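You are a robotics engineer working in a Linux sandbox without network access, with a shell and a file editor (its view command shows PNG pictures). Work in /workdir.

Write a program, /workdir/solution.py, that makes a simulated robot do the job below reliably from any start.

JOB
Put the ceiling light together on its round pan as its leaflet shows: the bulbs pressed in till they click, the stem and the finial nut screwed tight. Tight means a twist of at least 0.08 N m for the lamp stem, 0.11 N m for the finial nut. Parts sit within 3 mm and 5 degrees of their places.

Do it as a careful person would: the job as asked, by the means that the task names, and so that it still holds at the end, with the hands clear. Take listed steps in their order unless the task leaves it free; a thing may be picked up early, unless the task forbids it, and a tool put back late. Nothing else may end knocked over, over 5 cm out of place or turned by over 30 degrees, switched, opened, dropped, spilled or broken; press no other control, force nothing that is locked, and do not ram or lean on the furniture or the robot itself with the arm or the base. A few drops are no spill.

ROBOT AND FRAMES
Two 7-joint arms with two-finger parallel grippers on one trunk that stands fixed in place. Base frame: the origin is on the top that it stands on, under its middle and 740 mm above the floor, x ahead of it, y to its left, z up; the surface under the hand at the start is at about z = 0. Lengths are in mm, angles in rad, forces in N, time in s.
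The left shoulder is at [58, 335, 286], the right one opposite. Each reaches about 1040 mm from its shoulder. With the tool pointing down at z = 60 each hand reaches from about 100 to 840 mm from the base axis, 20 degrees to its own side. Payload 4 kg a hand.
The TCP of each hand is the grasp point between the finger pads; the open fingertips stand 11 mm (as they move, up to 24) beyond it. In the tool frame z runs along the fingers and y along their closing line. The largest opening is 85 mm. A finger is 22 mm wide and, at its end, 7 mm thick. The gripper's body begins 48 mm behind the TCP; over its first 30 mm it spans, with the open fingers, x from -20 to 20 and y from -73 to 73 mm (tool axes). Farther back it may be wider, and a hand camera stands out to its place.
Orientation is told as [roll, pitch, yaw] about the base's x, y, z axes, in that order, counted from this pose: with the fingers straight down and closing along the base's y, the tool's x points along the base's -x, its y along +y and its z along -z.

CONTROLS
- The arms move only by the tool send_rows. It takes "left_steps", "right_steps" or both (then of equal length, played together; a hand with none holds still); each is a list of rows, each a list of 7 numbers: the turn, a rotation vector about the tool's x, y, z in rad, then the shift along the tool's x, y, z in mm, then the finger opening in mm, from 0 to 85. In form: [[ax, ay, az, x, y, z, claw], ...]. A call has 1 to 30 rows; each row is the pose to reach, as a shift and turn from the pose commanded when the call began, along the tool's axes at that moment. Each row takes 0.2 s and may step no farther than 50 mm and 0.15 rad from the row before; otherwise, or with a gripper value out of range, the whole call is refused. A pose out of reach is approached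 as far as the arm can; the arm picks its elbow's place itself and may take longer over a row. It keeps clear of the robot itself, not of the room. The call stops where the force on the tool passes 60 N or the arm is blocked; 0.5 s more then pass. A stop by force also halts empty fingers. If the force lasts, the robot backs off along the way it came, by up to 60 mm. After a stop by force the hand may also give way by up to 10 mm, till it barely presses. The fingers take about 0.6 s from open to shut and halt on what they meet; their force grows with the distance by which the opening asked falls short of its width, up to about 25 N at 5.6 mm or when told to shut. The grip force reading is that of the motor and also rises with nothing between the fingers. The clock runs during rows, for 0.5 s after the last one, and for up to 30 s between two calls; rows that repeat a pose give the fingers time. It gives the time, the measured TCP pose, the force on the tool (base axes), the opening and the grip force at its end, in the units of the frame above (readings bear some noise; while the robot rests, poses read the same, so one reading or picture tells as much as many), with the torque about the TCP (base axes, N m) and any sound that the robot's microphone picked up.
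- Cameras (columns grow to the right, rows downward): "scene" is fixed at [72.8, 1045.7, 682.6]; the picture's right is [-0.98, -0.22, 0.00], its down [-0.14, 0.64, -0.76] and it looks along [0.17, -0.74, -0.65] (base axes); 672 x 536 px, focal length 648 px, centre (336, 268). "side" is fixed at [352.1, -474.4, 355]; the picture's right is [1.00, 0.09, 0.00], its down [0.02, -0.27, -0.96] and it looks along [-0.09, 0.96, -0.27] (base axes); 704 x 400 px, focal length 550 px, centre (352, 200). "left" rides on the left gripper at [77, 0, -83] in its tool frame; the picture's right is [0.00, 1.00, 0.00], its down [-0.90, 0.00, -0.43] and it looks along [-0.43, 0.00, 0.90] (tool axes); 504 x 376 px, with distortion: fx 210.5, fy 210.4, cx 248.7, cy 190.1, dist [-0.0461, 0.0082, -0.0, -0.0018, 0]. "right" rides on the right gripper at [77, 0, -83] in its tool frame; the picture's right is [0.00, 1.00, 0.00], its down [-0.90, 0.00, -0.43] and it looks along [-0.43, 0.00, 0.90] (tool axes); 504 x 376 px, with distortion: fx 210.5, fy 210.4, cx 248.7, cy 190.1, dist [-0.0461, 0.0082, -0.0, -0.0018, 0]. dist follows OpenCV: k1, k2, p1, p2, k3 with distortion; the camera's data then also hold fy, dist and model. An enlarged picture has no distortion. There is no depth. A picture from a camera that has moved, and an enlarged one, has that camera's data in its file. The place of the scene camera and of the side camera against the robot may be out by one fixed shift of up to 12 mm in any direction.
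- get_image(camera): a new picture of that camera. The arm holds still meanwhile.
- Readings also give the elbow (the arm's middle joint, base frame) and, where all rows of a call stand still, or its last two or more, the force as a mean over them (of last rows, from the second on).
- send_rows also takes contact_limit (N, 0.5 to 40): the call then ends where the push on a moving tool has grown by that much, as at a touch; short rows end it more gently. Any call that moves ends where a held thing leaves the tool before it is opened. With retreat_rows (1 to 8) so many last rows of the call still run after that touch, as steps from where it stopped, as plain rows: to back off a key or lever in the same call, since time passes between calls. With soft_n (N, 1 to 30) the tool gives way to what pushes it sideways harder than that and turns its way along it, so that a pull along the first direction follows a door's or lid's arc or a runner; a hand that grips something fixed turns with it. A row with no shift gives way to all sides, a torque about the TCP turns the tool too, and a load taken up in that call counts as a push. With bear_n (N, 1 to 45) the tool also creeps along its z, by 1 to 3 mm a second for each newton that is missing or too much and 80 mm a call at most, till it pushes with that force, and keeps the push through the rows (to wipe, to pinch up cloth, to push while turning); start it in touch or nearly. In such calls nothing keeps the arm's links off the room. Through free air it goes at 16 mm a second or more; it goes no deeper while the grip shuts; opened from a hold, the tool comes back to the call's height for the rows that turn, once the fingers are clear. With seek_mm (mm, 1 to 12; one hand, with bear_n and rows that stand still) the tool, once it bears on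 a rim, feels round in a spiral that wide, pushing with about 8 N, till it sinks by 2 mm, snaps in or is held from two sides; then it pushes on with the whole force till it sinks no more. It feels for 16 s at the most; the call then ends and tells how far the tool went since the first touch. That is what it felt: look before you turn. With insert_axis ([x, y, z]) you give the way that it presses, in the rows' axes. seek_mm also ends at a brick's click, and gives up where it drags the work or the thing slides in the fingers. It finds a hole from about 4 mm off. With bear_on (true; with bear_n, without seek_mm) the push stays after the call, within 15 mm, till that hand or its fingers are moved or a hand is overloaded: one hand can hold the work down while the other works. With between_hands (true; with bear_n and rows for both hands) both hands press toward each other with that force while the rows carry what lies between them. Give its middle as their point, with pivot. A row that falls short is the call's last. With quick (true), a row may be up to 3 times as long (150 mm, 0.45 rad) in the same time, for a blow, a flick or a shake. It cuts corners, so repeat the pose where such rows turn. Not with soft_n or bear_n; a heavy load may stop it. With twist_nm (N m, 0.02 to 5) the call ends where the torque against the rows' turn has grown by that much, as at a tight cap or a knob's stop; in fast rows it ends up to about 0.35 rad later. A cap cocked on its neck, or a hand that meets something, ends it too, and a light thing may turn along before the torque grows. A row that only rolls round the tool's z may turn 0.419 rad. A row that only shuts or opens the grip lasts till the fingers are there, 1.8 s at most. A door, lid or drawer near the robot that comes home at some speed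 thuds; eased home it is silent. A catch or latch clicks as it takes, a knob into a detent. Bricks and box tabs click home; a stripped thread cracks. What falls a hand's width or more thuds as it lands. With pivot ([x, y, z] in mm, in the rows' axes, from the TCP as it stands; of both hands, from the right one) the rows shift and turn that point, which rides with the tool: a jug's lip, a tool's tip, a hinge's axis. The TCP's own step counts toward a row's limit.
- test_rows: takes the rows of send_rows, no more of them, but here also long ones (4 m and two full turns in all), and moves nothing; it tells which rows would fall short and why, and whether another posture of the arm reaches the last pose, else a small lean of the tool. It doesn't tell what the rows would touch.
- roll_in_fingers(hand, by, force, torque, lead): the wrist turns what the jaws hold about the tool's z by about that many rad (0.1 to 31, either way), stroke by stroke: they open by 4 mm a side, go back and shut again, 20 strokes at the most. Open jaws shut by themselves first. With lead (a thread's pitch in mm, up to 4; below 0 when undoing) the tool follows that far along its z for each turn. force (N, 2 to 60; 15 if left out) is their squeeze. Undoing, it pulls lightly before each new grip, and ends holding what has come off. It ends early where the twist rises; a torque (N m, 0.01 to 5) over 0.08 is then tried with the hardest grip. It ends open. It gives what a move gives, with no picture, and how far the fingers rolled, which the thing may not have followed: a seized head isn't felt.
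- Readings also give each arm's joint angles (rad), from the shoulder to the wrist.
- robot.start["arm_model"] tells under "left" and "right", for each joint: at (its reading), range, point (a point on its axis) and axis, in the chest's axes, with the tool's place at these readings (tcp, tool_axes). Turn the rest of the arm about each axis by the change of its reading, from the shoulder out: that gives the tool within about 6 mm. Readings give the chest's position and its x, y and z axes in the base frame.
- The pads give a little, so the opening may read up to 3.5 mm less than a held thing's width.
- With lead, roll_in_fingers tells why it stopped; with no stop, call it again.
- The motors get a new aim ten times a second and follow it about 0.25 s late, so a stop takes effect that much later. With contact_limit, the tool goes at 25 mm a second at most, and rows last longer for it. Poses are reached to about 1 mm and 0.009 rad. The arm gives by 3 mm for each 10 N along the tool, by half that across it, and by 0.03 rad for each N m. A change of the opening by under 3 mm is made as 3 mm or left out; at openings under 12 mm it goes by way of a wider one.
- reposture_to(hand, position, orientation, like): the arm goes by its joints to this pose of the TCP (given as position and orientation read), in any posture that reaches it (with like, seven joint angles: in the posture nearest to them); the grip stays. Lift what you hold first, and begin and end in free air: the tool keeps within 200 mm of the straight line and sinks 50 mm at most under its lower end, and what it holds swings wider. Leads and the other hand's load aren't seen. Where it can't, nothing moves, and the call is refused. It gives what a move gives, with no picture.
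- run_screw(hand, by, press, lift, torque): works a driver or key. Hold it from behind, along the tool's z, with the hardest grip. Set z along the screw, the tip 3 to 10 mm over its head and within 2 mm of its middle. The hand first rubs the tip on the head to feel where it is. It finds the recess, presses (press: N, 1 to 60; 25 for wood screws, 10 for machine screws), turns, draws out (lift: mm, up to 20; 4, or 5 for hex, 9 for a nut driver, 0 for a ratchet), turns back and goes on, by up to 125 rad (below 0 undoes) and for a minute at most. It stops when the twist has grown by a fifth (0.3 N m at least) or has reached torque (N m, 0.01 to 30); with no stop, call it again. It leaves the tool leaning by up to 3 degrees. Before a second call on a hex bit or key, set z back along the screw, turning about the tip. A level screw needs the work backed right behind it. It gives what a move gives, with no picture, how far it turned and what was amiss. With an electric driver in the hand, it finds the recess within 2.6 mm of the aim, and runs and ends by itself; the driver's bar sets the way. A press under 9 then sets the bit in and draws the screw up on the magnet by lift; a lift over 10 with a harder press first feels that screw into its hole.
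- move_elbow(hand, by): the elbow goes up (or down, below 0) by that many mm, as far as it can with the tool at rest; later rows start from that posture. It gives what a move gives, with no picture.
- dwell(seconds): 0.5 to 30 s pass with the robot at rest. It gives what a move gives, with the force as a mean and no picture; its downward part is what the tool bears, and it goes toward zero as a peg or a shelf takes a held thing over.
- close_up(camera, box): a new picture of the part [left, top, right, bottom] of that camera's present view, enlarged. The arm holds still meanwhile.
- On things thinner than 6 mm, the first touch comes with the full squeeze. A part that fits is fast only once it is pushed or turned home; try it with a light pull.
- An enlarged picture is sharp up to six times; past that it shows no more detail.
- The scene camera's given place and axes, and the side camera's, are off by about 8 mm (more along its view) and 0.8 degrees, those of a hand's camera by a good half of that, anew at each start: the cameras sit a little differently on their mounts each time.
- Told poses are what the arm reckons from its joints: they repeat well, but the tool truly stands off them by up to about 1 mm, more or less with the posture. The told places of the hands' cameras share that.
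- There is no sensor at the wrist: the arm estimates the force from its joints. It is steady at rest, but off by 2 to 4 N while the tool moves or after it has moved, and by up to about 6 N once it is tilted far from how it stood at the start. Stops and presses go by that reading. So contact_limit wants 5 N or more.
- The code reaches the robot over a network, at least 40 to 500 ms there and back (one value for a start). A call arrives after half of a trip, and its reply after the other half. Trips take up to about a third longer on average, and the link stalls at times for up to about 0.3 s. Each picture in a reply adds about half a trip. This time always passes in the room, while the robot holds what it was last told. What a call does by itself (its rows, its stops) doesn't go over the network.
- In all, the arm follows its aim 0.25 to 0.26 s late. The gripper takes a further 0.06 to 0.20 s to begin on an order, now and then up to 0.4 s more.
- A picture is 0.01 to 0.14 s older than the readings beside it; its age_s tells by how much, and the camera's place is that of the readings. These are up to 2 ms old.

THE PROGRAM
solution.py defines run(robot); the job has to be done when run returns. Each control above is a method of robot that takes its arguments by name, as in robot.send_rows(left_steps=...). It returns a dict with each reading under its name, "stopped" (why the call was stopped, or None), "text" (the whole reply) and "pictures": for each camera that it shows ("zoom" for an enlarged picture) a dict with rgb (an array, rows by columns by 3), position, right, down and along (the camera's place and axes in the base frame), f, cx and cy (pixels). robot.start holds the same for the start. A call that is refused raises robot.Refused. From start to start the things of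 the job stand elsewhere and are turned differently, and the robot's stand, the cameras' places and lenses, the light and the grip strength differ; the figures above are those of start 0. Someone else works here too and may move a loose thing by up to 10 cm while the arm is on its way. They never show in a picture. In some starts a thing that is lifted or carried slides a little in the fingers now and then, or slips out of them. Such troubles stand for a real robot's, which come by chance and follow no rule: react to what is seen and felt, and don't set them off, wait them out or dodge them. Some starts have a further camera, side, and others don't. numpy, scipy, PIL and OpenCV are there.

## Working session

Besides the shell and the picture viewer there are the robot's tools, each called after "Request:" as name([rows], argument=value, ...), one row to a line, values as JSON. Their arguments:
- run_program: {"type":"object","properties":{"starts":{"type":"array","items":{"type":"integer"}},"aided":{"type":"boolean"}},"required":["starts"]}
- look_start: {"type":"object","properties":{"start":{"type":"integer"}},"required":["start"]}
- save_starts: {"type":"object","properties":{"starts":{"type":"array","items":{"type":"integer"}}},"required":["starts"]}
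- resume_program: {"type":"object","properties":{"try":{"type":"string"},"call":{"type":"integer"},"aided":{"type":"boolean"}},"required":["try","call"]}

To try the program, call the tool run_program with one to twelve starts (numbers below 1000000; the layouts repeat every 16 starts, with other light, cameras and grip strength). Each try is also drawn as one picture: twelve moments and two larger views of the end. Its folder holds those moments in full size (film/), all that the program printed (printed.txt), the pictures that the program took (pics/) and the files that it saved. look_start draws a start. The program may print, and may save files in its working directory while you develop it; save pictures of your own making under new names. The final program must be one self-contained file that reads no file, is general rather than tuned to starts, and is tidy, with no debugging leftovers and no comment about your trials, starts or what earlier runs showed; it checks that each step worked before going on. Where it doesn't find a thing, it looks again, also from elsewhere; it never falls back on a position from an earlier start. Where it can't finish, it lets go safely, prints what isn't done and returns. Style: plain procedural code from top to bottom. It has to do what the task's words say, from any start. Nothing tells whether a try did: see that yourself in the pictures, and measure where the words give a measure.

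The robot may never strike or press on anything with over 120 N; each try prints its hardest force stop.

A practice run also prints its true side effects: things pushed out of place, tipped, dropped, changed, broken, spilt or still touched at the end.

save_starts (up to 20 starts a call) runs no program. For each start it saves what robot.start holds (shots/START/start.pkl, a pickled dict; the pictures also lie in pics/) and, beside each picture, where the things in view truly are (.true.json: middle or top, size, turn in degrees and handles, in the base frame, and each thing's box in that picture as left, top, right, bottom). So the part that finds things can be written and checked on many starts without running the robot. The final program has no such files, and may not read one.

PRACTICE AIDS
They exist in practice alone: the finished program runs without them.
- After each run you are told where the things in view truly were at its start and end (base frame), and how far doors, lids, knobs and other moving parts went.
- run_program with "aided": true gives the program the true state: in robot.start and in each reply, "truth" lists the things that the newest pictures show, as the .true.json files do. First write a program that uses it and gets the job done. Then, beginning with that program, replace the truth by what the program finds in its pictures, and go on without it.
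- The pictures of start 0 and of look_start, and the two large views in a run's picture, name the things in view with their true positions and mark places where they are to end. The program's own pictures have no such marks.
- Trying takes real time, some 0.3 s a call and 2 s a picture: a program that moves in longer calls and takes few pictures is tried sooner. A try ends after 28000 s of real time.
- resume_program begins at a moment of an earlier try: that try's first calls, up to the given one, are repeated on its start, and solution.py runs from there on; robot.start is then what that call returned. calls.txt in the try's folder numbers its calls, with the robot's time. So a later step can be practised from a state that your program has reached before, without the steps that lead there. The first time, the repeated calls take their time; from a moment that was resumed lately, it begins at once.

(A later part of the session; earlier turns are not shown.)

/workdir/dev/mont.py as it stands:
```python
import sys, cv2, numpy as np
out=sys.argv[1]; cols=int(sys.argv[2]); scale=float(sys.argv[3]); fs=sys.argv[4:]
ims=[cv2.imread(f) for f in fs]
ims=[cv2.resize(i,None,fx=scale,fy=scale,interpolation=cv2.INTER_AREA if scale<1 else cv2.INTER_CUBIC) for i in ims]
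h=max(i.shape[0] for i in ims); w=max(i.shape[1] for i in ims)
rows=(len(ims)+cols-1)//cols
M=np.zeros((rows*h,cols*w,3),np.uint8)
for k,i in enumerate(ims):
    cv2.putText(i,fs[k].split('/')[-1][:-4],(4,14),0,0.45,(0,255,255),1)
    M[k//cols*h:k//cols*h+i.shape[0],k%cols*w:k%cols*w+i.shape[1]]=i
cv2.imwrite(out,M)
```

Request:
run_program(starts=[1,3,10,12,180,181,182,183,184,185])

```text
start 1: the program ran to its end; ended at 697 s after 345 calls; force stops 0; side effects: none; picture: runs/038_start1/film.png
truly, at the start (base frame, mm): lamp pan middle [290.0, 113.0, 15.0], turned -88.0 degrees; reflector middle [216.0, -137.0, 20.0], turned 134.0 degrees; dome shade middle [321.0, 357.0, 59.0], turned 14.0 degrees; trim ring middle [442.0, 202.0, 4.0], turned -64.0 degrees; light bulb middle [391.0, 167.0, 11.0], turned 13.0 degrees; light bulb middle [542.0, -161.0, 11.0], turned -30.0 degrees; light bulb middle [473.0, 12.0, 11.0], turned 105.0 degrees; lamp stem middle [464.0, 70.0, 68.0], turned -86.0 degrees; finial nut middle [469.0, 396.0, 13.0], turned 142.0 degrees; bulb block middle [420.0, -90.0, 9.0], turned -90.0 degrees; stem block middle [464.0, 70.0, 13.0], turned -86.0 degrees; leaflet middle [619.0, 110.0, 133.0], turned -90.0 degrees; sign post middle [355.0, -320.0, 47.0], turned -90.0 degrees
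truly, at the end (base frame, mm): lamp pan middle [290.0, 113.0, 15.0], turned -89.0 degrees; reflector middle [216.0, -137.0, 20.0], turned 134.0 degrees; dome shade middle [321.0, 357.0, 59.0], turned 14.0 degrees; trim ring middle [442.0, 202.0, 4.0], turned -64.0 degrees; light bulb middle [391.0, 167.0, 11.0], turned 13.0 degrees; light bulb middle [313.0, 76.0, 50.0], turned -89.0 degrees; light bulb middle [473.0, 12.0, 11.0], turned 105.0 degrees; lamp stem middle [290.0, 113.0, 78.0], turned 172.0 degrees; finial nut middle [469.0, 396.0, 13.0], turned 142.0 degrees; stem block middle [463.0, 69.0, 13.0], turned -86.0 degrees; bulb block middle [420.0, -90.0, 9.0], turned -90.0 degrees; leaflet middle [619.0, 110.0, 133.0], turned -90.0 degrees; three tile middle [359.0, -720.0, 38.0], turned -90.0 degrees; zero tile middle [359.0, -668.0, 38.0], turned -90.0 degrees; six tile middle [359.0, -772.0, 38.0], turned -90.0 degrees; two tile middle [359.0, -616.0, 38.0], turned -90.0 degrees
Setback: forced
Setback: forced
CRASH ion.py", line 1493, in work
    hand, spot = pick(robot, ORDER[len(FITTED)])
                 ~~~~^^^^^^^^^^^^^^^^^^^^^^^^^^^
  File "solution.py", line 1612, in dropping
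    if len(FITTED) == 2: raise RuntimeError('enough')
                         ^^^^^^^^^^^^^^^^^^^^^^^^^^^^
RuntimeError: enough

start 3: the program ran to its end; ended at 1001 s after 634 calls; force stops 0; side effects: light stem on the floor; picture: runs/038_start3/film.png
truly, at the start (base frame, mm): lamp pan middle [305.0, 10.0, 15.0], turned -90.0 degrees; reflector middle [247.0, -223.0, 20.0], turned -16.0 degrees; dome shade middle [384.0, 291.0, 59.0], turned -177.0 degrees; trim ring middle [477.0, 119.0, 4.0], turned -113.0 degrees; light bulb middle [465.0, -106.0, 11.0], turned 38.0 degrees; light bulb middle [382.0, -358.0, 11.0], turned -110.0 degrees; light bulb middle [368.0, -152.0, 11.0], turned 169.0 degrees; lamp stem middle [473.0, 1.0, 68.0], turned -97.0 degrees; finial nut middle [395.0, 148.0, 13.0], turned 59.0 degrees; leaflet middle [616.0, -1.0, 133.0], turned -90.0 degrees; stem block middle [473.0, 1.0, 13.0], turned -97.0 degrees; bulb block middle [420.0, -190.0, 9.0], turned -90.0 degrees; sign post middle [355.0, -420.0, 47.0], turned -90.0 degrees; ball cap middle [270.0, -425.0, 18.0], turned -90.0 degrees
truly, at the end (base frame, mm): lamp pan middle [305.0, 10.0, 15.0], turned -90.0 degrees; reflector middle [247.0, -223.0, 20.0], turned -16.0 degrees; dome shade middle [382.0, 293.0, 59.0], turned -177.0 degrees; trim ring middle [501.0, 105.0, 4.0], turned -89.0 degrees; light bulb middle [465.0, -106.0, 11.0], turned 38.0 degrees; light bulb middle [382.0, -358.0, 11.0], turned -110.0 degrees; light bulb middle [368.0, -152.0, 11.0], turned 169.0 degrees; lamp stem middle [26.0, 956.0, -729.0], turned 168.0 degrees; finial nut middle [404.0, 90.0, 13.0], turned -151.0 degrees; two tile middle [359.0, -716.0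, 38.0], turned -90.0 degrees; dollar tile middle [359.0, -664.0, 38.0], turned -90.0 degrees; zero tile middle [359.0, -768.0, 38.0], turned -90.0 degrees; sign plinth middle [250.0, -690.0, 19.0], turned -90.0 degrees; five tile middle [359.0, -612.0, 38.0], turned -90.0 degrees; three tile middle [359.0, -820.0, 38.0], turned -90.0 degrees; tile rack middle [360.0, -690.0, 8.0], turned -90.0 degrees
Setback: forced
Setback: the left hand met something on its way down to the stem
Setback: no stem was seen
Setback: no stem was seen
Setback: no stem was seen
Setback: no stem was seen
Setback: the right arm stopped on its way: stopped in row 1 (left hand): the held thing left the tool; the commanded pose is now the measured one
Setback: no stem was seen
Setback: no stem was seen
Not fitted: lamp stem, bulb, reflector, dome shade, trim ring, finial nut, bulb, bulb

start 10: the program ran to its end; ended at 661 s after 340 calls; force stops 0; side effects: none; picture: runs/038_start10/film.png
truly, at the start (base frame, mm): lamp pan middle [223.0, 467.0, 15.0], turned 175.0 degrees; reflector middle [259.0, 210.0, 20.0], turned -7.0 degrees; dome shade middle [196.0, 746.0, 59.0], turned 156.0 degrees; trim ring middle [448.0, 612.0, 4.0], turned -72.0 degrees; light bulb middle [395.0, 730.0, 11.0], turned 31.0 degrees; light bulb middle [613.0, 285.0, 11.0], turned -25.0 degrees; light bulb middle [478.0, 192.0, 11.0], turned 77.0 degrees; lamp stem middle [468.0, 477.0, 68.0], turned -91.0 degrees; finial nut middle [404.0, 437.0, 13.0], turned -147.0 degrees; leaflet middle [613.0, 537.0, 133.0], turned -90.0 degrees; stem block middle [468.0, 477.0, 13.0], turned -91.0 degrees; sign post middle [355.0, 80.0, 47.0], turned -90.0 degrees; zero tile middle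 [359.0, -8.0, 38.0], turned -90.0 degrees; nine tile middle [359.0, -60.0, 38.0], turned -90.0 degrees; ball cap middle [270.0, 75.0, 18.0], turned -90.0 degrees; five tile middle [359.0, -112.0, 38.0], turned -90.0 degrees
truly, at the end (base frame, mm): lamp pan middle [223.0, 467.0, 15.0], turned 175.0 degrees; reflector middle [259.0, 210.0, 20.0], turned -7.0 degrees; dome shade middle [196.0, 746.0, 59.0], turned 156.0 degrees; trim ring middle [448.0, 612.0, 4.0], turned -72.0 degrees; light bulb middle [395.0, 730.0, 11.0], turned 31.0 degrees; light bulb middle [226.0, 510.0, 50.0], turned -5.0 degrees; lamp stem middle [223.0, 467.0, 78.0], turned -48.0 degrees; finial nut middle [404.0, 437.0, 13.0], turned -147.0 degrees; stem block middle [468.0, 477.0, 13.0], turned -91.0 degrees; bulb block middle [420.0, 310.0, 9.0], turned -90.0 degrees; leaflet middle [613.0, 537.0, 133.0], turned -90.0 degrees
Setback: forced
Setback: forced
CRASH ion.py", line 1493, in work
    hand, spot = pick(robot, ORDER[len(FITTED)])
                 ~~~~^^^^^^^^^^^^^^^^^^^^^^^^^^^
  File "solution.py", line 1612, in dropping
    if len(FITTED) == 2: raise RuntimeError('enough')
                         ^^^^^^^^^^^^^^^^^^^^^^^^^^^^
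RuntimeError: enough

start 12: the program ran to its end; ended at 1119 s after 689 calls; force stops 0; side effects: none; picture: runs/038_start12/film.png
truly, at the start (base frame, mm): lamp pan middle [310.0, 33.0, 15.0], turned -86.0 degrees; reflector middle [211.0, -233.0, 20.0], turned 1.0 degrees; dome shade middle [305.0, 266.0, 59.0], turned -13.0 degrees; trim ring middle [469.0, 43.0, 4.0], turned -82.0 degrees; light bulb middle [364.0, -162.0, 11.0], turned 178.0 degrees; light bulb middle [443.0, -331.0, 11.0], turned 126.0 degrees; light bulb middle [477.0, -119.0, 11.0], turned -43.0 degrees; lamp stem middle [478.0, -30.0, 68.0], turned -101.0 degrees; finial nut middle [468.0, 147.0, 13.0], turned -31.0 degrees; bulb block middle [412.0, -171.0, 9.0], turned -92.0 degrees; stem block middle [478.0, -30.0, 13.0], turned -101.0 degrees; leaflet middle [619.0, 10.0, 133.0], turned -90.0 degrees; sign post middle [355.0, -420.0, 47.0], turned -90.0 degrees; ball cap middle [270.0, -425.0, 18.0], turned -90.0 degrees
truly, at the end (base frame, mm): lamp pan middle [310.0, 33.0, 15.0], turned -86.0 degrees; reflector middle [211.0, -233.0, 20.0], turned 1.0 degrees; dome shade middle [305.0, 266.0, 59.0], turned -13.0 degrees; trim ring middle [469.0, 43.0, 4.0], turned -82.0 degrees; light bulb middle [364.0, -162.0, 11.0], turned 178.0 degrees; light bulb middle [443.0, -331.0, 11.0], turned 126.0 degrees; light bulb middle [458.0, -131.0, 10.0], turned 151.0 degrees; lamp stem middle [498.0, -77.0, 11.0], turned 164.0 degrees; finial nut middle [468.0, 147.0, 13.0], turned -31.0 degrees; two tile middle [360.0, -716.0, 38.0], turned -90.0 degrees; dollar tile middle [360.0, -664.0, 38.0], turned -90.0 degrees; zero tile middle [360.0, -768.0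, 38.0], turned -90.0 degrees; sign plinth middle [250.0, -690.0, 19.0], turned -90.0 degrees; five tile middle [360.0, -612.0, 38.0], turned -90.0 degrees; three tile middle [360.0, -820.0, 38.0], turned -90.0 degrees; tile rack middle [360.0, -690.0, 8.0], turned -90.0 degrees
truly, parts that move: wide window slides from 0 (shut) to 300 (open) mm: -0 at the start, -0 to -0 on the way, -0 at the end
Setback: forced
Setback: the right hand met something on its way down to the stem
Setback: the left arm stopped on its way: row 12 (row 12: joint 6 at its end (1 is at the shoulder); short by 7.0 mm and 0.017 rad)
Setback: the stem isn't where it was
Setback: the left arm stopped on its way: row 11 (row 11: joint 6 at its end (1 is at the shoulder); short by 9.0 mm and 0.017 rad)
Setback: neither hand can get at the stem
Setback: the left arm stopped on its way: row 11 (row 11: joint 6 at its end (1 is at the shoulder); short by 7.0 mm and 0.017 rad)
Setback: the left arm stopped on its way: row 11 (row 11: joint 6 at its end (1 is at the shoulder); short by 7.0 mm and 0.017 rad)
Setback: the left arm stopped on its way: row 11 (row 11: joint 6 at its end (1 is at the shoulder); short by 6.0 mm and 0.017 rad)
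Not fitted: lamp stem, bulb, reflector, dome shade, trim ring, finial nut, bulb, bulb

start 180: the program ran to its end; ended at 1251 s after 455 calls; force stops 0; side effects: none; picture: runs/038_start180/film.png
truly, at the start (base frame, mm): lamp pan middle [277.0, 494.0, 15.0], turned -89.0 degrees; reflector middle [201.0, 301.0, 20.0], turned 87.0 degrees; dome shade middle [343.0, 776.0, 59.0], turned 92.0 degrees; trim ring middle [479.0, 582.0, 4.0], turned -105.0 degrees; light bulb middle [484.0, 300.0, 11.0], turned -17.0 degrees; light bulb middle [469.0, 402.0, 11.0], turned 63.0 degrees; light bulb middle [326.0, 299.0, 10.0], turned 175.0 degrees; lamp stem middle [439.0, 480.0, 68.0], turned -81.0 degrees; finial nut middle [411.0, 645.0, 13.0], turned 124.0 degrees; sign post middle [355.0, 80.0, 47.0], turned -90.0 degrees; zero tile middle [359.0, -8.0, 38.0], turned -90.0 degrees; nine tile middle [359.0, -60.0, 38.0], turned -90.0 degrees; leaflet middle [619.0, 510.0, 133.0], turned -90.0 degrees; stem block middle [439.0, 480.0, 13.0], turned -81.0 degrees; ball cap middle [270.0, 75.0, 18.0], turned -90.0 degrees; five tile middle [359.0, -112.0, 38.0], turned -90.0 degrees
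truly, at the end (base frame, mm): lamp pan middle [276.0, 495.0, 15.0], turned -90.0 degrees; reflector middle [276.0, 496.0, 28.0], turned -90.0 degrees; dome shade middle [277.0, 496.0, 67.0], turned 63.0 degrees; trim ring middle [276.0, 495.0, 130.0], turned -115.0 degrees; light bulb middle [233.0, 495.0, 50.0], turned -90.0 degrees; light bulb middle [298.0, 458.0, 50.0], turned -91.0 degrees; light bulb middle [298.0, 533.0, 50.0], turned -89.0 degrees; lamp stem middle [276.0, 495.0, 79.0], turned -76.0 degrees; finial nut middle [276.0, 495.0, 153.0], turned -104.0 degrees; stem block middle [439.0, 480.0, 13.0], turned -81.0 degrees; six tile middle [359.0, -372.0, 38.0], turned -90.0 degrees

start 181: the program ran to its end; ended at 1302 s after 615 calls; force stops 0; side effects: none; picture: runs/038_start181/film.png
truly, at the start (base frame, mm): lamp pan middle [275.0, 439.0, 15.0], turned -93.0 degrees; reflector middle [197.0, 197.0, 20.0], turned 98.0 degrees; dome shade middle [258.0, 726.0, 59.0], turned -6.0 degrees; trim ring middle [337.0, 250.0, 4.0], turned -26.0 degrees; light bulb middle [462.0, 363.0, 11.0], turned 102.0 degrees; light bulb middle [414.0, 73.0, 11.0], turned 18.0 degrees; light bulb middle [469.0, 308.0, 11.0], turned 152.0 degrees; lamp stem middle [433.0, 425.0, 68.0], turned -100.0 degrees; finial nut middle [426.0, 756.0, 13.0], turned 57.0 degrees; leaflet middle [613.0, 456.0, 133.0], turned -92.0 degrees; stem block middle [433.0, 425.0, 13.0], turned -100.0 degrees; sign post middle [355.0, 30.0, 47.0], turned -90.0 degrees; zero tile middle [359.0, -58.0, 38.0], turned -90.0 degrees; nine tile middle [359.0, -110.0, 38.0], turned -90.0 degrees; ball cap middle [270.0, 25.0, 18.0], turned -90.0 degrees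; five tile middle [359.0, -162.0, 38.0], turned -90.0 degrees
truly, at the end (base frame, mm): lamp pan middle [275.0, 440.0, 15.0], turned -92.0 degrees; reflector middle [275.0, 440.0, 28.0], turned -92.0 degrees; dome shade middle [276.0, 441.0, 67.0], turned -75.0 degrees; trim ring middle [275.0, 440.0, 130.0], turned 11.0 degrees; light bulb middle [295.0, 402.0, 50.0], turned -92.0 degrees; light bulb middle [298.0, 476.0, 50.0], turned 87.0 degrees; light bulb middle [232.0, 442.0, 50.0], turned -93.0 degrees; lamp stem middle [275.0, 440.0, 79.0], turned -87.0 degrees; finial nut middle [275.0, 440.0, 153.0], turned -120.0 degrees; six tile middle [359.0, -422.0, 38.0], turned -90.0 degrees
Setback: the right hand didn't get hold of the bulb
Setback: the dome didn't go down into its place

start 182: the program ran to its end; ended at 1048 s after 445 calls; force stops 0; side effects: none; picture: runs/038_start182/film.png
truly, at the start (base frame, mm): lamp pan middle [305.0, 10.0, 15.0], turned -90.0 degrees; reflector middle [252.0, -265.0, 20.0], turned -73.0 degrees; dome shade middle [345.0, 254.0, 59.0], turned -137.0 degrees; trim ring middle [143.0, -60.0, 4.0], turned 7.0 degrees; light bulb middle [466.0, -211.0, 11.0], turned -19.0 degrees; light bulb middle [150.0, -52.0, 19.0], turned -86.0 degrees; light bulb middle [499.0, -123.0, 10.0], turned 40.0 degrees; lamp stem middle [472.0, -16.0, 68.0], turned -108.0 degrees; finial nut middle [464.0, 51.0, 13.0], turned 96.0 degrees; bulb block middle [420.0, -190.0, 9.0], turned -90.0 degrees; leaflet middle [619.0, 10.0, 133.0], turned -90.0 degrees; stem block middle [472.0, -16.0, 13.0], turned -108.0 degrees; sign post middle [355.0, -420.0, 47.0], turned -90.0 degrees; ball cap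 middle [270.0, -425.0, 18.0], turned -90.0 degrees; zero tile middle [359.0, -508.0, 38.0], turned -90.0 degrees
truly, at the end (base frame, mm): lamp pan middle [305.0, 10.0, 15.0], turned -90.0 degrees; reflector middle [305.0, 10.0, 28.0], turned -90.0 degrees; dome shade middle [306.0, 10.0, 67.0], turned -168.0 degrees; trim ring middle [305.0, 10.0, 130.0], turned 28.0 degrees; light bulb middle [262.0, 9.0, 50.0], turned -90.0 degrees; light bulb middle [326.0, 47.0, 50.0], turned -89.0 degrees; light bulb middle [326.0, -28.0, 50.0], turned -89.0 degrees; lamp stem middle [305.0, 10.0, 79.0], turned -110.0 degrees; finial nut middle [305.0, 10.0, 153.0], turned 68.0 degrees; two tile middle [360.0, -716.0, 38.0], turned -90.0 degrees; dollar tile middle [360.0, -664.0, 38.0], turned -90.0 degrees; zero tile middle [360.0, -768.0, 38.0], turned -90.0 degrees; sign plinth middle [250.0, -690.0, 19.0], turned -90.0 degrees; five tile middle [360.0, -612.0, 38.0], turned -90.0 degrees; three tile middle [360.0, -820.0, 38.0], turned -90.0 degrees; tile rack middle [360.0, -690.0, 8.0], turned -90.0 degrees

start 183: the program ran to its end; ended at 1038 s after 438 calls; force stops 0; side effects: none; picture: runs/038_start183/film.png
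truly, at the start (base frame, mm): lamp pan middle [286.0, 137.0, 15.0], turned -92.0 degrees; reflector middle [267.0, -174.0, 20.0], turned -96.0 degrees; dome shade middle [263.0, 366.0, 59.0], turned -11.0 degrees; trim ring middle [446.0, 150.0, 4.0], turned 66.0 degrees; light bulb middle [521.0, -158.0, 11.0], turned 57.0 degrees; light bulb middle [357.0, -47.0, 11.0], turned -174.0 degrees; light bulb middle [101.0, 80.0, 11.0], turned 90.0 degrees; lamp stem middle [469.0, 38.0, 68.0], turned -81.0 degrees; finial nut middle [429.0, 311.0, 13.0], turned -30.0 degrees; bulb block middle [420.0, -90.0, 9.0], turned -90.0 degrees; stem block middle [469.0, 38.0, 13.0], turned -81.0 degrees; leaflet middle [611.0, 132.0, 133.0], turned -89.0 degrees; sign post middle [355.0, -320.0, 47.0], turned -90.0 degrees; ball cap middle [270.0, -325.0, 18.0], turned -90.0 degrees; zero tile middle [359.0, -408.0, 38.0], turned -90.0 degrees
truly, at the end (base frame, mm): lamp pan middle [286.0, 137.0, 15.0], turned -92.0 degrees; reflector middle [285.0, 137.0, 28.0], turned -91.0 degrees; dome shade middle [287.0, 136.0, 67.0], turned -73.0 degrees; trim ring middle [286.0, 137.0, 130.0], turned 45.0 degrees; light bulb middle [308.0, 174.0, 50.0], turned -92.0 degrees; light bulb middle [306.0, 99.0, 50.0], turned -92.0 degrees; light bulb middle [243.0, 139.0, 50.0], turned 87.0 degrees; lamp stem middle [286.0, 137.0, 79.0], turned -67.0 degrees; finial nut middle [285.0, 137.0, 153.0], turned 91.0 degrees; three tile middle [360.0, -720.0, 38.0], turned -90.0 degrees; zero tile middle [360.0, -668.0, 38.0], turned -90.0 degrees; six tile middle [360.0, -772.0, 38.0], turned -90.0 degrees; two tile middle [360.0, -616.0, 38.0], turned -90.0 degrees; sign plinth middle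 [250.0, -590.0, 19.0], turned -90.0 degrees; dollar tile middle [360.0, -564.0, 38.0], turned -90.0 degrees; tile rack middle [360.0, -590.0, 8.0], turned -90.0 degrees

start 184: the program ran to its end; ended at 965 s after 394 calls; force stops 0; side effects: none; picture: runs/038_start184/film.png
truly, at the start (base frame, mm): lamp pan middle [263.0, 149.0, 15.0], turned -89.0 degrees; reflector middle [151.0, -169.0, 20.0], turned 59.0 degrees; dome shade middle [276.0, 365.0, 59.0], turned -173.0 degrees; trim ring middle [472.0, 382.0, 4.0], turned 91.0 degrees; light bulb middle [333.0, -242.0, 11.0], turned -156.0 degrees; light bulb middle [467.0, -255.0, 11.0], turned -67.0 degrees; light bulb middle [290.0, -80.0, 11.0], turned 24.0 degrees; lamp stem middle [444.0, 40.0, 68.0], turned -85.0 degrees; finial nut middle [449.0, 277.0, 13.0], turned -38.0 degrees; leaflet middle [614.0, 58.0, 133.0], turned -90.0 degrees; bulb block middle [420.0, -90.0, 9.0], turned -90.0 degrees; stem block middle [444.0, 40.0, 13.0], turned -85.0 degrees; sign post middle [355.0, -320.0, 47.0], turned -90.0 degrees; zero tile middle [359.0, -408.0, 38.0], turned -90.0 degrees; ball cap middle [270.0, -325.0, 18.0], turned -90.0 degrees
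truly, at the end (base frame, mm): lamp pan middle [263.0, 149.0, 15.0], turned -91.0 degrees; reflector middle [263.0, 148.0, 28.0], turned -91.0 degrees; dome shade middle [263.0, 148.0, 67.0], turned 130.0 degrees; trim ring middle [263.0, 149.0, 130.0], turned 42.0 degrees; light bulb middle [220.0, 149.0, 50.0], turned 88.0 degrees; light bulb middle [285.0, 186.0, 50.0], turned -90.0 degrees; light bulb middle [284.0, 111.0, 50.0], turned 89.0 degrees; lamp stem middle [263.0, 149.0, 79.0], turned -95.0 degrees; finial nut middle [263.0, 149.0, 153.0], turned 92.0 degrees; three tile middle [359.0, -720.0, 38.0], turned -90.0 degrees; zero tile middle [359.0, -668.0, 38.0], turned -90.0 degrees; six tile middle [359.0, -772.0, 38.0], turned -90.0 degrees; two tile middle [359.0, -616.0, 38.0], turned -90.0 degrees; sign plinth middle [250.0, -590.0, 19.0], turned -90.0 degrees; dollar tile middle [359.0, -564.0, 38.0], turned -90.0 degrees; tile rack middle [360.0, -590.0, 8.0], turned -90.0 degrees

start 185: the program ran to its end; ended at 1143 s after 514 calls; force stops 0; side effects: none; picture: runs/038_start185/film.png
truly, at the start (base frame, mm): lamp pan middle [299.0, 421.0, 15.0], turned -79.0 degrees; reflector middle [249.0, 135.0, 20.0], turned -178.0 degrees; dome shade middle [230.0, 684.0, 59.0], turned 39.0 degrees; trim ring middle [466.0, 484.0, 4.0], turned 78.0 degrees; light bulb middle [259.0, 268.0, 11.0], turned 173.0 degrees; light bulb middle [414.0, 39.0, 11.0], turned 30.0 degrees; light bulb middle [366.0, 234.0, 11.0], turned -176.0 degrees; lamp stem middle [471.0, 338.0, 68.0], turned -101.0 degrees; finial nut middle [490.0, 678.0, 13.0], turned 33.0 degrees; sign post middle [355.0, -20.0, 47.0], turned -90.0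 degrees; zero tile middle [359.0, -108.0, 38.0], turned -90.0 degrees; ball cap middle [270.0, -25.0, 18.0], turned -90.0 degrees; nine tile middle [359.0, -160.0, 38.0], turned -90.0 degrees; bulb block middle [420.0, 210.0, 9.0], turned -90.0 degrees; five tile middle [359.0, -212.0, 38.0], turned -90.0 degrees; leaflet middle [613.0, 363.0, 133.0], turned -90.0 degrees
truly, at the end (base frame, mm): lamp pan middle [299.0, 423.0, 15.0], turned -81.0 degrees; reflector middle [299.0, 423.0, 28.0], turned -80.0 degrees; dome shade middle [300.0, 423.0, 67.0], turned 1.0 degrees; trim ring middle [299.0, 423.0, 130.0], turned 72.0 degrees; light bulb middle [314.0, 463.0, 50.0], turned -79.0 degrees; light bulb middle [257.0, 415.0, 50.0], turned -80.0 degrees; light bulb middle [326.0, 389.0, 50.0], turned -80.0 degrees; lamp stem middle [299.0, 423.0, 79.0], turned -74.0 degrees; finial nut middle [299.0, 423.0, 153.0], turned -127.0 degrees; six tile middle [359.0, -472.0, 38.0], turned -90.0 degrees; three tile middle [359.0, -420.0, 38.0], turned -90.0 degrees
Setback: the bulb didn't go down into its place
```

```bash
cd /workdir; grep maxrss runs/038_*/log.txt; for n in 3 12; do echo "#### $n"; awk '/FORCED DROP/{f=1} f' runs/038_start$n/log.txt | awk '/== pick/{p=1} /== take_stock/{p=0; print} p || /stem \[/' | cut -c1-190 | head -75; done
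```

```text
runs/038_start1/log.txt:maxrss 292 cpu 386 real 1786
runs/038_start10/log.txt:maxrss 293 cpu 354 real 1713
runs/038_start12/log.txt:maxrss 263 cpu 1777 real 3538
runs/038_start180/log.txt:maxrss 299 cpu 65 real 2036
runs/038_start181/log.txt:maxrss 295 cpu 107 real 2112
runs/038_start182/log.txt:maxrss 268 cpu 65 real 1695
runs/038_start183/log.txt:maxrss 283 cpu 65 real 1593
runs/038_start184/log.txt:maxrss 300 cpu 62 real 1573
runs/038_start185/log.txt:maxrss 299 cpu 74 real 1752
runs/038_start3/log.txt:maxrss 263 cpu 2049 real 3909
#### 3
!! FORCED DROP stem [412.49188703 140.58577172 257.33140485]
== take_stock [] after call 107
      stem [469.8, 171.2, 11.3] 
== pick ['stem'] after call 177
   plan stem [516.3, 130.1, 13.9] [45.3, -100.9, -96.6]: cost 0.02 left width 12 spot None
   #178 311.2 send l [260.2, 699.5, 329.7] [-0.0, 0.0, -2.24] w18.8 F[-0.4, 0.9, -1.3] q3 0.7 q7 0.4  
   #179 314.0 send l [377.2, 413.7, 329.3] [0.01, 0.02, 3.14] w18.8 F[0.0, 0.3, 0.3] q3 0.2 q7 0.3  
   #180 317.2 send l [482.3, 161.8, 328.4] [0.0, 0.04, 2.42] w18.8 F[0.0, 0.5, -0.8] q3 -0.1 q7 0.3  
   #181 319.9 send l [482.1, 162.0, 97.0] [-0.0, 0.04, 2.42] w18.8 F[0.0, -0.2, 0.8] q3 -0.0 q7 0.3  
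      fit f182_001_sight_part share 0.72 [500.3, 141.5, -22.0] [13.6, -94.2, -80.8] moved [-15.2, 10.6, -35.9]
   plan stem [500.3, 141.5, -22.0] [13.6, -94.2, -80.8]: cost 22.29 left width 12 spot None
   #183 321.6 send l [482.2, 162.1, 97.0] [-0.0, 0.04, 2.42] w18.8 F[-0.1, -0.2, 0.7] q3 -0.0 q7 0.3  
   #184 324.1 send l [467.5, 171.7, 158.3] [0.0, -0.09, 2.39] w18.8 F[0.9, -0.6, -0.7] q3 -0.0 q7 0.3  
   #185 326.1 send l [468.6, 171.8, 68.2] [-0.0, -0.09, 2.4] w18.8 F[0.9, 0.4, -0.1] q3 -0.0 q7 0.3  
      fit f186_002_sight_part share 0.53 [499.0, 143.5, -17.2] [-32.8, -82.1, -33.8] moved [1.1, -1.2, 4.8]
   #187 327.5 send l [466.0, 174.5, 67.6] [-0.0, -0.06, 2.39] w18.8 F[0.3, 0.3, 0.8] q3 -0.0 q7 0.3  
   #188 330.9 send{'contact_limit': 6} l [466.9, 173.9, 36.0] [-0.0, -0.06, 2.39] w20.8 F[-0.1, -0.2, -0.8] q3 -0.0 q7 0.3 stopped in row 13 (left hand): touch 
!! TROUBLE in pick: the left hand met something on its way down to the stem
== take_stock [] after call 188
== pick ['stem'] after call 254
!! TROUBLE in pick: no stem was seen
== take_stock [] after call 254
== pick ['stem'] after call 316
!! TROUBLE in pick: no stem was seen
== take_stock [] after call 316
== pick ['stem'] after call 382
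!! TROUBLE in pick: no stem was seen
== take_stock [] after call 382
== pick ['stem'] after call 444
!! TROUBLE in pick: no stem was seen
== take_stock [] after call 444
== take_stock [] after call 506
== pick ['stem'] after call 572
!! TROUBLE in pick: no stem was seen
== take_stock [] after call 572
== pick ['stem'] after call 634
!! TROUBLE in pick: no stem was seen
maxrss 263 cpu 2049 real 3909
#### 12
!! FORCED DROP stem [475.51273483 -24.53135977 177.63418246]
== take_stock [] after call 114
      stem [499.2, -78.2, 11.7] 
== pick ['stem'] after call 180
   plan stem [516.3, -18.5, 10.3] [88.1, -12.3, -12.8]: cost 24.96 right width 12 spot None
   #181 302.0 send r [260.0, -699.7, 329.2] [-0.0, 0.0, 2.24] w19.1 F[-0.1, 2.3, -1.7] q3 -0.2 q7 0.1  
   #182 305.0 send r [382.1, -380.7, 330.2] [0.01, -0.01, -2.83] w19.1 F[2.1, 1.1, -1.6] q3 -0.6 q7 0.4  
   #183 307.7 send r [503.2, -62.2, 331.7] [-0.0, -0.02, -1.85] w19.1 F[1.3, -0.3, -0.9] q3 -0.9 q7 0.4  
   #184 308.7 send r [503.9, -62.3, 382.1] [-0.0, -0.02, -1.85] w19.1 F[1.4, 0.2, -1.2] q3 -0.9 q7 0.5  
   #185 311.6 repo r [503.2, -62.6, 379.8] [-0.0, -0.02, -1.85] w19.1 F[0.8, -1.2, -1.6] q3 -0.0 q7 0.7  
   #186 313.6 send r [503.6, -62.9, 97.3] [-0.0, -0.02, -1.85] w19.1 F[1.8, -0.5, 0.4] q3 -0.0 q7 0.7  
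      fit f187_001_sight_part share 0.71 [515.8, -16.3, 14.8] [58.4, -77.4, 56.5] moved [0.3, -0.2, 4.5]
   #188 314.7 send r [503.2, -60.4, 95.2] [0.0, 0.03, -1.85] w19.1 F[2.1, 0.9, -0.1] q3 -0.1 q7 0.7  
   #189 318.7 send{'contact_limit': 6} r [503.4, -60.2, 50.3] [0.0, 0.03, -1.85] w19.7 F[1.0, 0.1, 1.7] q3 -0.0 q7 0.7 stopped in row 17 (right hand): touch 
!! TROUBLE in pick: the right hand met something on its way down to the stem
== take_stock [] after call 189
      stem [498.8, -78.8, 10.3] 
== pick ['stem'] after call 253
   plan stem [516.3, -19.3, 10.1] [89.1, -12.9, -12.8]: cost 26.94 left width 12 spot [180. 222.]
   #254 418.5 send l [261.3, 700.4, 330.7] [-0.0, 0.0, -2.24] w19.1 F[-1.0, 1.4, 0.1] q3 -0.4 q7 0.1  
   #255 423.3 send l [385.4, 294.4, 329.7] [-0.29, -0.15, 2.4] w19.1 F[-2.2, 3.4, -1.0] q3 -1.2 q7 0.1  
   #256 424.3 send l [386.1, 294.8, 380.1] [-0.29, -0.15, 2.39] w19.1 F[-3.3, -0.9, 1.1] q3 -1.2 q7 0.2  
   #257 428.0 repo l [384.9, 294.8, 379.9] [-0.28, -0.15, 2.39] w19.1 F[-0.8, 0.5, -0.3] q3 -0.2 q7 0.3  
   #258 431.5 send l [486.6, -35.9, 329.6] [-0.06, -0.58, 1.39] w19.1 F[-1.7, 0.2, 0.2] q3 0.3 q7 1.1  {'left hand out of reach, approached as far as the arm can': 'row 12 (row 12: joint 6 a
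!! TROUBLE in pick: the left arm stopped on its way: row 12 (row 12: joint 6 at its end (1 is at the shoulder); short by 7.0 mm and 0.017 rad)
== take_stock [] after call 258
      stem [353.8, -895.9, 66.9] 
== pick ['stem'] after call 325
   plan stem [353.8, -895.9, 4.8] [-0.0, 0.0, -0.0]: cost 0.01 right width 22.5 spot None
   #326 529.6 send r [259.9, -701.9, 331.0] [0.0, -0.0, 2.25] w29.3 F[1.8, -0.2, -0.9] q3 -0.4 q7 0.1  
   #327 532.1 send r [354.3, -894.8, 329.6] [0.0, -0.0, 2.1] w29.3 F[1.2, 0.1, -0.5] q3 -0.3 q7 0.0  
   #328 533.8 send r [353.7, -897.1, 160.9] [0.0, -0.0, 2.1] w29.3 F[0.5, 1.5, -0.7] q3 -0.3 q7 -0.1  
      fit f329_002_sight_part share 0.42 [361.0, -886.1, 2.1] [-0.0, -0.3, -0.0] moved [-0.0, 1.7, -2.8]
   plan stem [361.0, -886.1, 2.1] [-0.0, -0.3, -0.0]: cost 0.01 right width 22.5 spot None
   #330 535.0 send r [354.0, -897.1, 161.1] [0.0, -0.0, 2.1] w29.3 F[0.5, 1.5, -0.5] q3 -0.3 q7 -0.1  
   #331 536.2 send r [360.4, -885.6, 174.9] [-0.0, 0.01, 2.1] w29.3 F[1.6, 0.0, -0.8] q3 -0.3 q7 -0.1  
   #332 537.0 send r [360.5, -886.3, 158.9] [-0.0, 0.0, 2.1] w29.3 F[0.1, -0.3, -0.7] q3 -0.3 q7 -0.1  
      fit f333_003_sight_part share 0.33 [358.4, -883.4, 1.9] [-0.1, -0.3, -0.0] moved [-0.2, 0.3, -0.2]
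!! TROUBLE in sight_part: the stem isn't where it was
== take_stock [] after call 333
      stem [498.8, -78.8, 9.7] 
== pick ['stem'] after call 401
   plan stem [516.2, -19.2, 9.8] [89.4, -12.8, -12.8]: cost 19.72 left width 12 spot [180. 222.]
   #402 641.8 send l [260.0, 699.9, 330.5] [-0.01, -0.0, -2.24] w19.1 F[0.7, 1.5, -0.7] q3 0.7 q7 0.4  
   #403 646.6 send l [385.8, 294.1, 328.1] [-0.3, -0.16, 2.4] w19.1 F[-0.6, 1.5, 0.7] q3 -0.1 q7 0.3  
   #404 649.9 send l [487.1, -35.2, 326.5] [-0.06, -0.59, 1.4] w19.1 F[-0.6, 2.3, -0.1] q3 0.3 q7 1.1  {'left hand out of reach, approached as far as the arm can': 'row 11 (row 11: joint 6 a
!! TROUBLE in pick: the left arm stopped on its way: row 11 (row 11: joint 6 at its end (1 is at the shoulder); short by 9.0 mm and 0.017 rad)
== take_stock [] after call 404
      stem [658.9, -207.9, 68.3] 
== pick ['stem'] after call 473
   plan stem [658.9, -207.9, 6.2] [-0.0, 0.0, -0.0]: cost 87.01 right width 22.5 spot None
!! TROUBLE in pick: neither hand can get at the stem
== take_stock [] after call 473
      stem [499.2, -78.3, 11.4] 
== pick ['stem'] after call 535
   plan stem [516.2, -18.6, 10.1] [88.1, -12.2, -12.7]: cost 24.84 left width 12 spot [180. 222.]
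   #536 848.6 send l [259.6, 701.6, 328.6] [0.0, 0.0, -2.25] w19.1 F[-1.8, -0.8, -1.8] q3 0.5 q7 0.3  
   #537 853.4 send l [382.9, 296.4, 328.2] [-0.28, -0.14, 2.39] w19.1 F[-2.1, 0.3, 0.4] q3 -0.3 q7 0.3  
   #538 857.0 send l [487.6, -34.8, 330.1] [-0.05, -0.56, 1.4] w18.8 F[-0.9, 0.6, 0.4] q3 0.2 q7 1.1  {'left hand out of reach, approached as far as the arm can': 'row 11 (row 11: joint 6 at
!! TROUBLE in pick: the left arm stopped on its way: row 11 (row 11: joint 6 at its end (1 is at the shoulder); short by 7.0 mm and 0.017 rad)
== take_stock [] after call 538
      stem [498.8, -78.9, 10.7] 
== pick ['stem'] after call 609
   plan stem [516.1, -19.2, 10.1] [88.9, -12.6, -12.7]: cost 26.81 left width 12 spot [180. 222.]
   #610 977.4 send l [260.1, 699.9, 330.4] [0.0, 0.0, -2.24] w19.1 F[0.1, -2.5, -1.4] q3 0.7 q7 0.4  
   #611 982.2 send l [385.4, 295.0, 329.6] [-0.29, -0.15, 2.39] w19.1 F[-1.5, 0.6, -1.1] q3 -0.1 q7 0.3  
   #612 985.5 send l [487.1, -36.4, 330.0] [-0.06, -0.58, 1.4] w19.1 F[-0.3, 0.4, 0.3] q3 0.3 q7 1.1  {'left hand out of reach, approached as far as the arm can': 'row 11 (row 11: joint 6 at
!! TROUBLE in pick: the left arm stopped on its way: row 11 (row 11: joint 6 at its end (1 is at the shoulder); short by 7.0 mm and 0.017 rad)
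== take_stock [] after call 612
      stem [499.0, -78.7, 11.5] 
== pick ['stem'] after call 681
   plan stem [516.2, -19.0, 10.8] [88.7, -12.4, -12.8]: cost 26.42 left width 12 spot [180. 222.]
   #682 1096.5 send l [260.3, 702.0, 329.3] [0.0, 0.0, -2.25] w19.1 F[0.8, 0.0, -0.5] q3 0.2 q7 0.3  
   #683 1101.3 send l [383.7, 295.6, 329.7] [-0.28, -0.15, 2.39] w19.1 F[-1.9, 1.6, 1.7] q3 -0.5 q7 0.3  
   #684 1104.6 send l [484.8, -36.6, 329.8] [-0.06, -0.57, 1.39] w18.8 F[-0.3, 0.3, -1.1] q3 0.2 q7 1.0  {'left hand out of reach, approached as far as the arm can': 'row 11 (row 11: joint 6
```

```bash
cd /workdir && python3 dev/mont.py view/a.png 3 1 runs/038_start3/f182* runs/038_start3/f186* runs/038_start12/f187* runs/038_start12/f329* runs/038_start12/f333* $(ls runs/038_start1/f*sight_part* | sed -n 2p); awk '/FORCED DROP/{f=1} f' runs/038_start1/log.txt runs/038_start10/log.txt | grep -v "#" | cut -c1-170 | grep -v "reflector \[\|dome \[\|ring \[\|finial \[" | head -90
```

```text
!! FORCED DROP stem [468.01185974  67.960668   167.6463327 ]
== take_stock [] after call 106
   MAP pan [290.4, 113.1, 0.4] [-0.0, -0.0, -88.5] 
      stem [414.0, 97.9, 29.2] 
      bulb [392.2, 165.7, 11.3] 
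      bulb [472.7, 11.3, 11.0] 
      bulb [542.0, -161.5, 11.7] 
== pick ['stem'] after call 172
   plan stem [470.9, 74.3, 37.2] [61.5, -92.0, -80.9]: cost 0.06 right width 12 spot None
      fit f179_001_sight_part share 0.72 [470.6, 75.5, 37.5] [-19.8, -96.1, -15.9] moved [-0.3, 0.4, 0.3]
== hand_over ['right'] after call 183
      fit f186_002_sight_load share 0.74 [439.4, -259.4, 34.1] [0.3, -69.1, -165.9] moved [0.0, 0.1, -0.3]
      fit f186_003_sight_load share 0.70 [439.4, -259.2, 34.0] [0.3, -69.0, -166.0] moved [0.0, -0.3, 0.2]
      fit f186_004_sight_load share 0.70 [439.4, -259.2, 34.0] [0.3, -69.0, -166.0] moved [0.0, -0.3, 0.2]
      rel [46.1, -0.0, 16.7] [-69.0, -68.8, 69.4]
      fit f191_005_hand_over share 0.58 [438.9, -259.9, 34.5] [0.3, -69.1, -165.9] moved [-0.5, -0.2, 0.0]
      fit f197_006_sight_load share 0.44 [439.5, -248.0, 31.0] [0.5, -69.0, -165.9] moved [0.6, 11.9, -3.4]
      fit f197_007_sight_load share 0.54 [439.4, -248.3, 29.8] [0.3, -69.1, -166.0] moved [0.5, 10.0, -2.0]
      fit f197_008_sight_load share 0.54 [439.4, -248.3, 29.8] [0.3, -69.1, -166.0] moved [0.5, 10.0, -2.0]
      rel [-0.0, -0.0, 85.8] [-0.0, 180.0, 0.0]
== fit_load ['left'] after call 200
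      fit f203_009_sight_lamp share 0.94 [289.7, 113.0, -0.7] [-0.0, -0.0, -88.5] moved [-0.7, 0.9, -1.1]
      fit f204_010_sight_lamp share 0.73 [289.8, 113.0, -0.7] [-0.0, -0.0, -88.5] moved [0.1, 0.0, -0.0]
      fit f205_011_sight_load share 0.76 [291.4, 112.6, 80.5] [-1.1, 0.3, 136.4] moved [0.3, 0.0, 0.4]
      fit f205_012_sight_load share 0.76 [291.4, 112.6, 80.5] [-1.2, 0.3, 136.4] moved [2.4, -2.0, 3.4]
      fit f205_013_sight_load share 0.76 [291.4, 112.6, 80.4] [-1.2, 0.3, 136.4] moved [-0.2, 0.5, 1.8]
      rel [0.1, -0.3, 85.4] [-0.0, -179.4, -0.4]
   high stem -0.2
== pick ['bulb'] after call 233
   plan bulb [385.4, 195.3, 11.0] [89.1, 10.1, 10.2]: cost 5.45 left width 60.8 spot [366. -55.]
   plan bulb [443.2, 3.8, 11.1] [62.0, 79.7, 79.6]: cost 0.55 left width 21.0 spot None
   plan bulb [526.5, -187.6, 11.6] [30.1, 109.9, 110.1]: cost 0.07 left width 21.0 spot None
      fit f237_014_sight_part share 0.96 [525.0, -187.5, 11.4] [-94.3, -37.1, -80.4] moved [0.1, 0.1, -0.3]
!! FORCED DROP bulb [ 539.89453768 -172.53443328  101.40664577]
== take_stock [] after call 243
   MAP pan [290.7, 112.9, -0.7] [-0.0, -0.0, -88.6] 
      bulb [392.0, 165.7, 10.9] 
      bulb [509.8, -232.3, 10.9] 
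      bulb [472.8, 11.3, 11.3] 
== pick ['bulb'] after call 309
   plan bulb [385.2, 195.3, 10.7] [89.2, 10.0, 10.1]: cost 5.50 left width 60.8 spot [366. -45.]
   plan bulb [495.8, -259.3, 11.0] [27.4, 112.1, 111.9]: cost 0.11 right width 21.0 spot None
   plan bulb [443.3, 3.8, 11.1] [61.7, 79.5, 79.8]: cost 1.12 left width 21.0 spot None
      fit f313_015_sight_part share 0.92 [495.5, -259.2, 10.8] [-93.9, -18.5, -59.0] moved [0.5, 0.1, -0.2]
== hand_over ['right'] after call 317
      fit f322_016_sight_load share 0.80 [439.6, -243.4, 54.2] [-41.9, -19.8, -48.1] moved [-0.0, 0.5, 0.1]
      fit f322_017_sight_load share 0.81 [439.6, -243.3, 54.2] [-41.8, -19.8, -48.1] moved [-0.0, -0.4, 0.1]
      fit f322_018_sight_load share 0.81 [439.6, -243.3, 54.2] [-41.8, -19.8, -48.1] moved [-0.0, -0.4, 0.1]
      rel [20.5, 0.0, 15.4] [104.8, -37.3, -104.4]
      fit f327_019_hand_over share 0.79 [439.7, -243.8, 54.5] [-41.9, -19.8, -48.1] moved [0.1, -0.1, -0.0]
      fit f333_020_sight_load share 0.74 [439.1, -243.8, 54.2] [-42.0, -19.5, -47.8] moved [-0.5, 0.1, -0.4]
      fit f333_021_sight_load share 0.75 [439.1, -243.2, 54.0] [-42.2, -19.5, -47.6] moved [-0.1, -2.1, 1.0]
      fit f333_022_sight_load share 0.77 [439.1, -243.3, 54.0] [-42.1, -19.5, -47.6] moved [-0.1, -2.2, 1.1]
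      rel [-0.1, -0.0, 57.9] [166.5, 68.2, 0.2]
== fit_load ['left'] after call 336
      fit f339_023_sight_lamp share 0.67 [289.6, 113.2, -0.6] [-0.0, -0.0, -88.7] moved [-0.1, -0.7, 0.1]
      fit f340_024_sight_lamp share 0.46 [289.6, 113.2, -0.6] [-0.0, -0.0, -88.7] moved [0.0, -0.0, 0.0]
      fit f341_025_sight_load share 0.89 [313.8, 76.1, 60.8] [-0.3, -2.3, -88.7] moved [-0.1, -0.2, -0.0]
      fit f341_026_sight_load share 0.90 [313.8, 76.1, 60.9] [-0.3, -2.3, -88.7] moved [-0.1, -0.2, -1.5]
      fit f341_027_sight_load share 0.90 [313.8, 76.1, 60.8] [-0.3, -2.4, -88.7] moved [-0.4, 0.1, -3.9]
      rel [-0.1, 0.2, 57.9] [-166.1, -68.1, 2.8]
   high bulb 0.3
Traceback (most recent call last):
  File "solution.py", line 1598, in run
    try: _run(Spy(robot))
         ~~~~^^^^^^^^^^^^
  File "solution.py", line 1523, in run
    work(robot)
    ~~~~^^^^^^^
  File "solution.py", line 1493, in work
    hand, spot = pick(robot, ORDER[len(FITTED)])
                 ~~~~^^^^^^^^^^^^^^^^^^^^^^^^^^^
  File "solution.py", line 1612, in dropping
    if len(FITTED) == 2: raise RuntimeError('enough')
                         ^^^^^^^^^^^^^^^^^^^^^^^^^^^^
RuntimeError: enough

maxrss 292 cpu 386 real 1786
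FORCED (6, 5, 12)
== take_stock [] after call 0
   mount ['left'] True [-1.3, 0.8, -5.8] [0.5, 0.1, 0.3]
   mount ['right'] True [5.3, -2.1, 3.4] [-0.1, 0.1, 0.3]
   MAP pan [223.7, 466.2, 0.3] [-0.0, 0.0, 175.2] 
      stem [469.2, 476.9, 68.3] 
      bulb [395.7, 729.0, 10.1] 
      bulb [479.1, 191.1, 10.6] 
      bulb [614.4, 284.1, 11.0] 
== pick ['stem'] after call 100
   plan stem [469.2, 476.9, 6.2] [-0.0, 0.0, -22.0]: cost 1.19 left width 22.5 spot None
      fit f104_000_sight_part share 0.74 [468.8, 476.9, 5.7] [-0.0, -0.0, -22.0] moved [-0.4, 0.0, -0.5]
```

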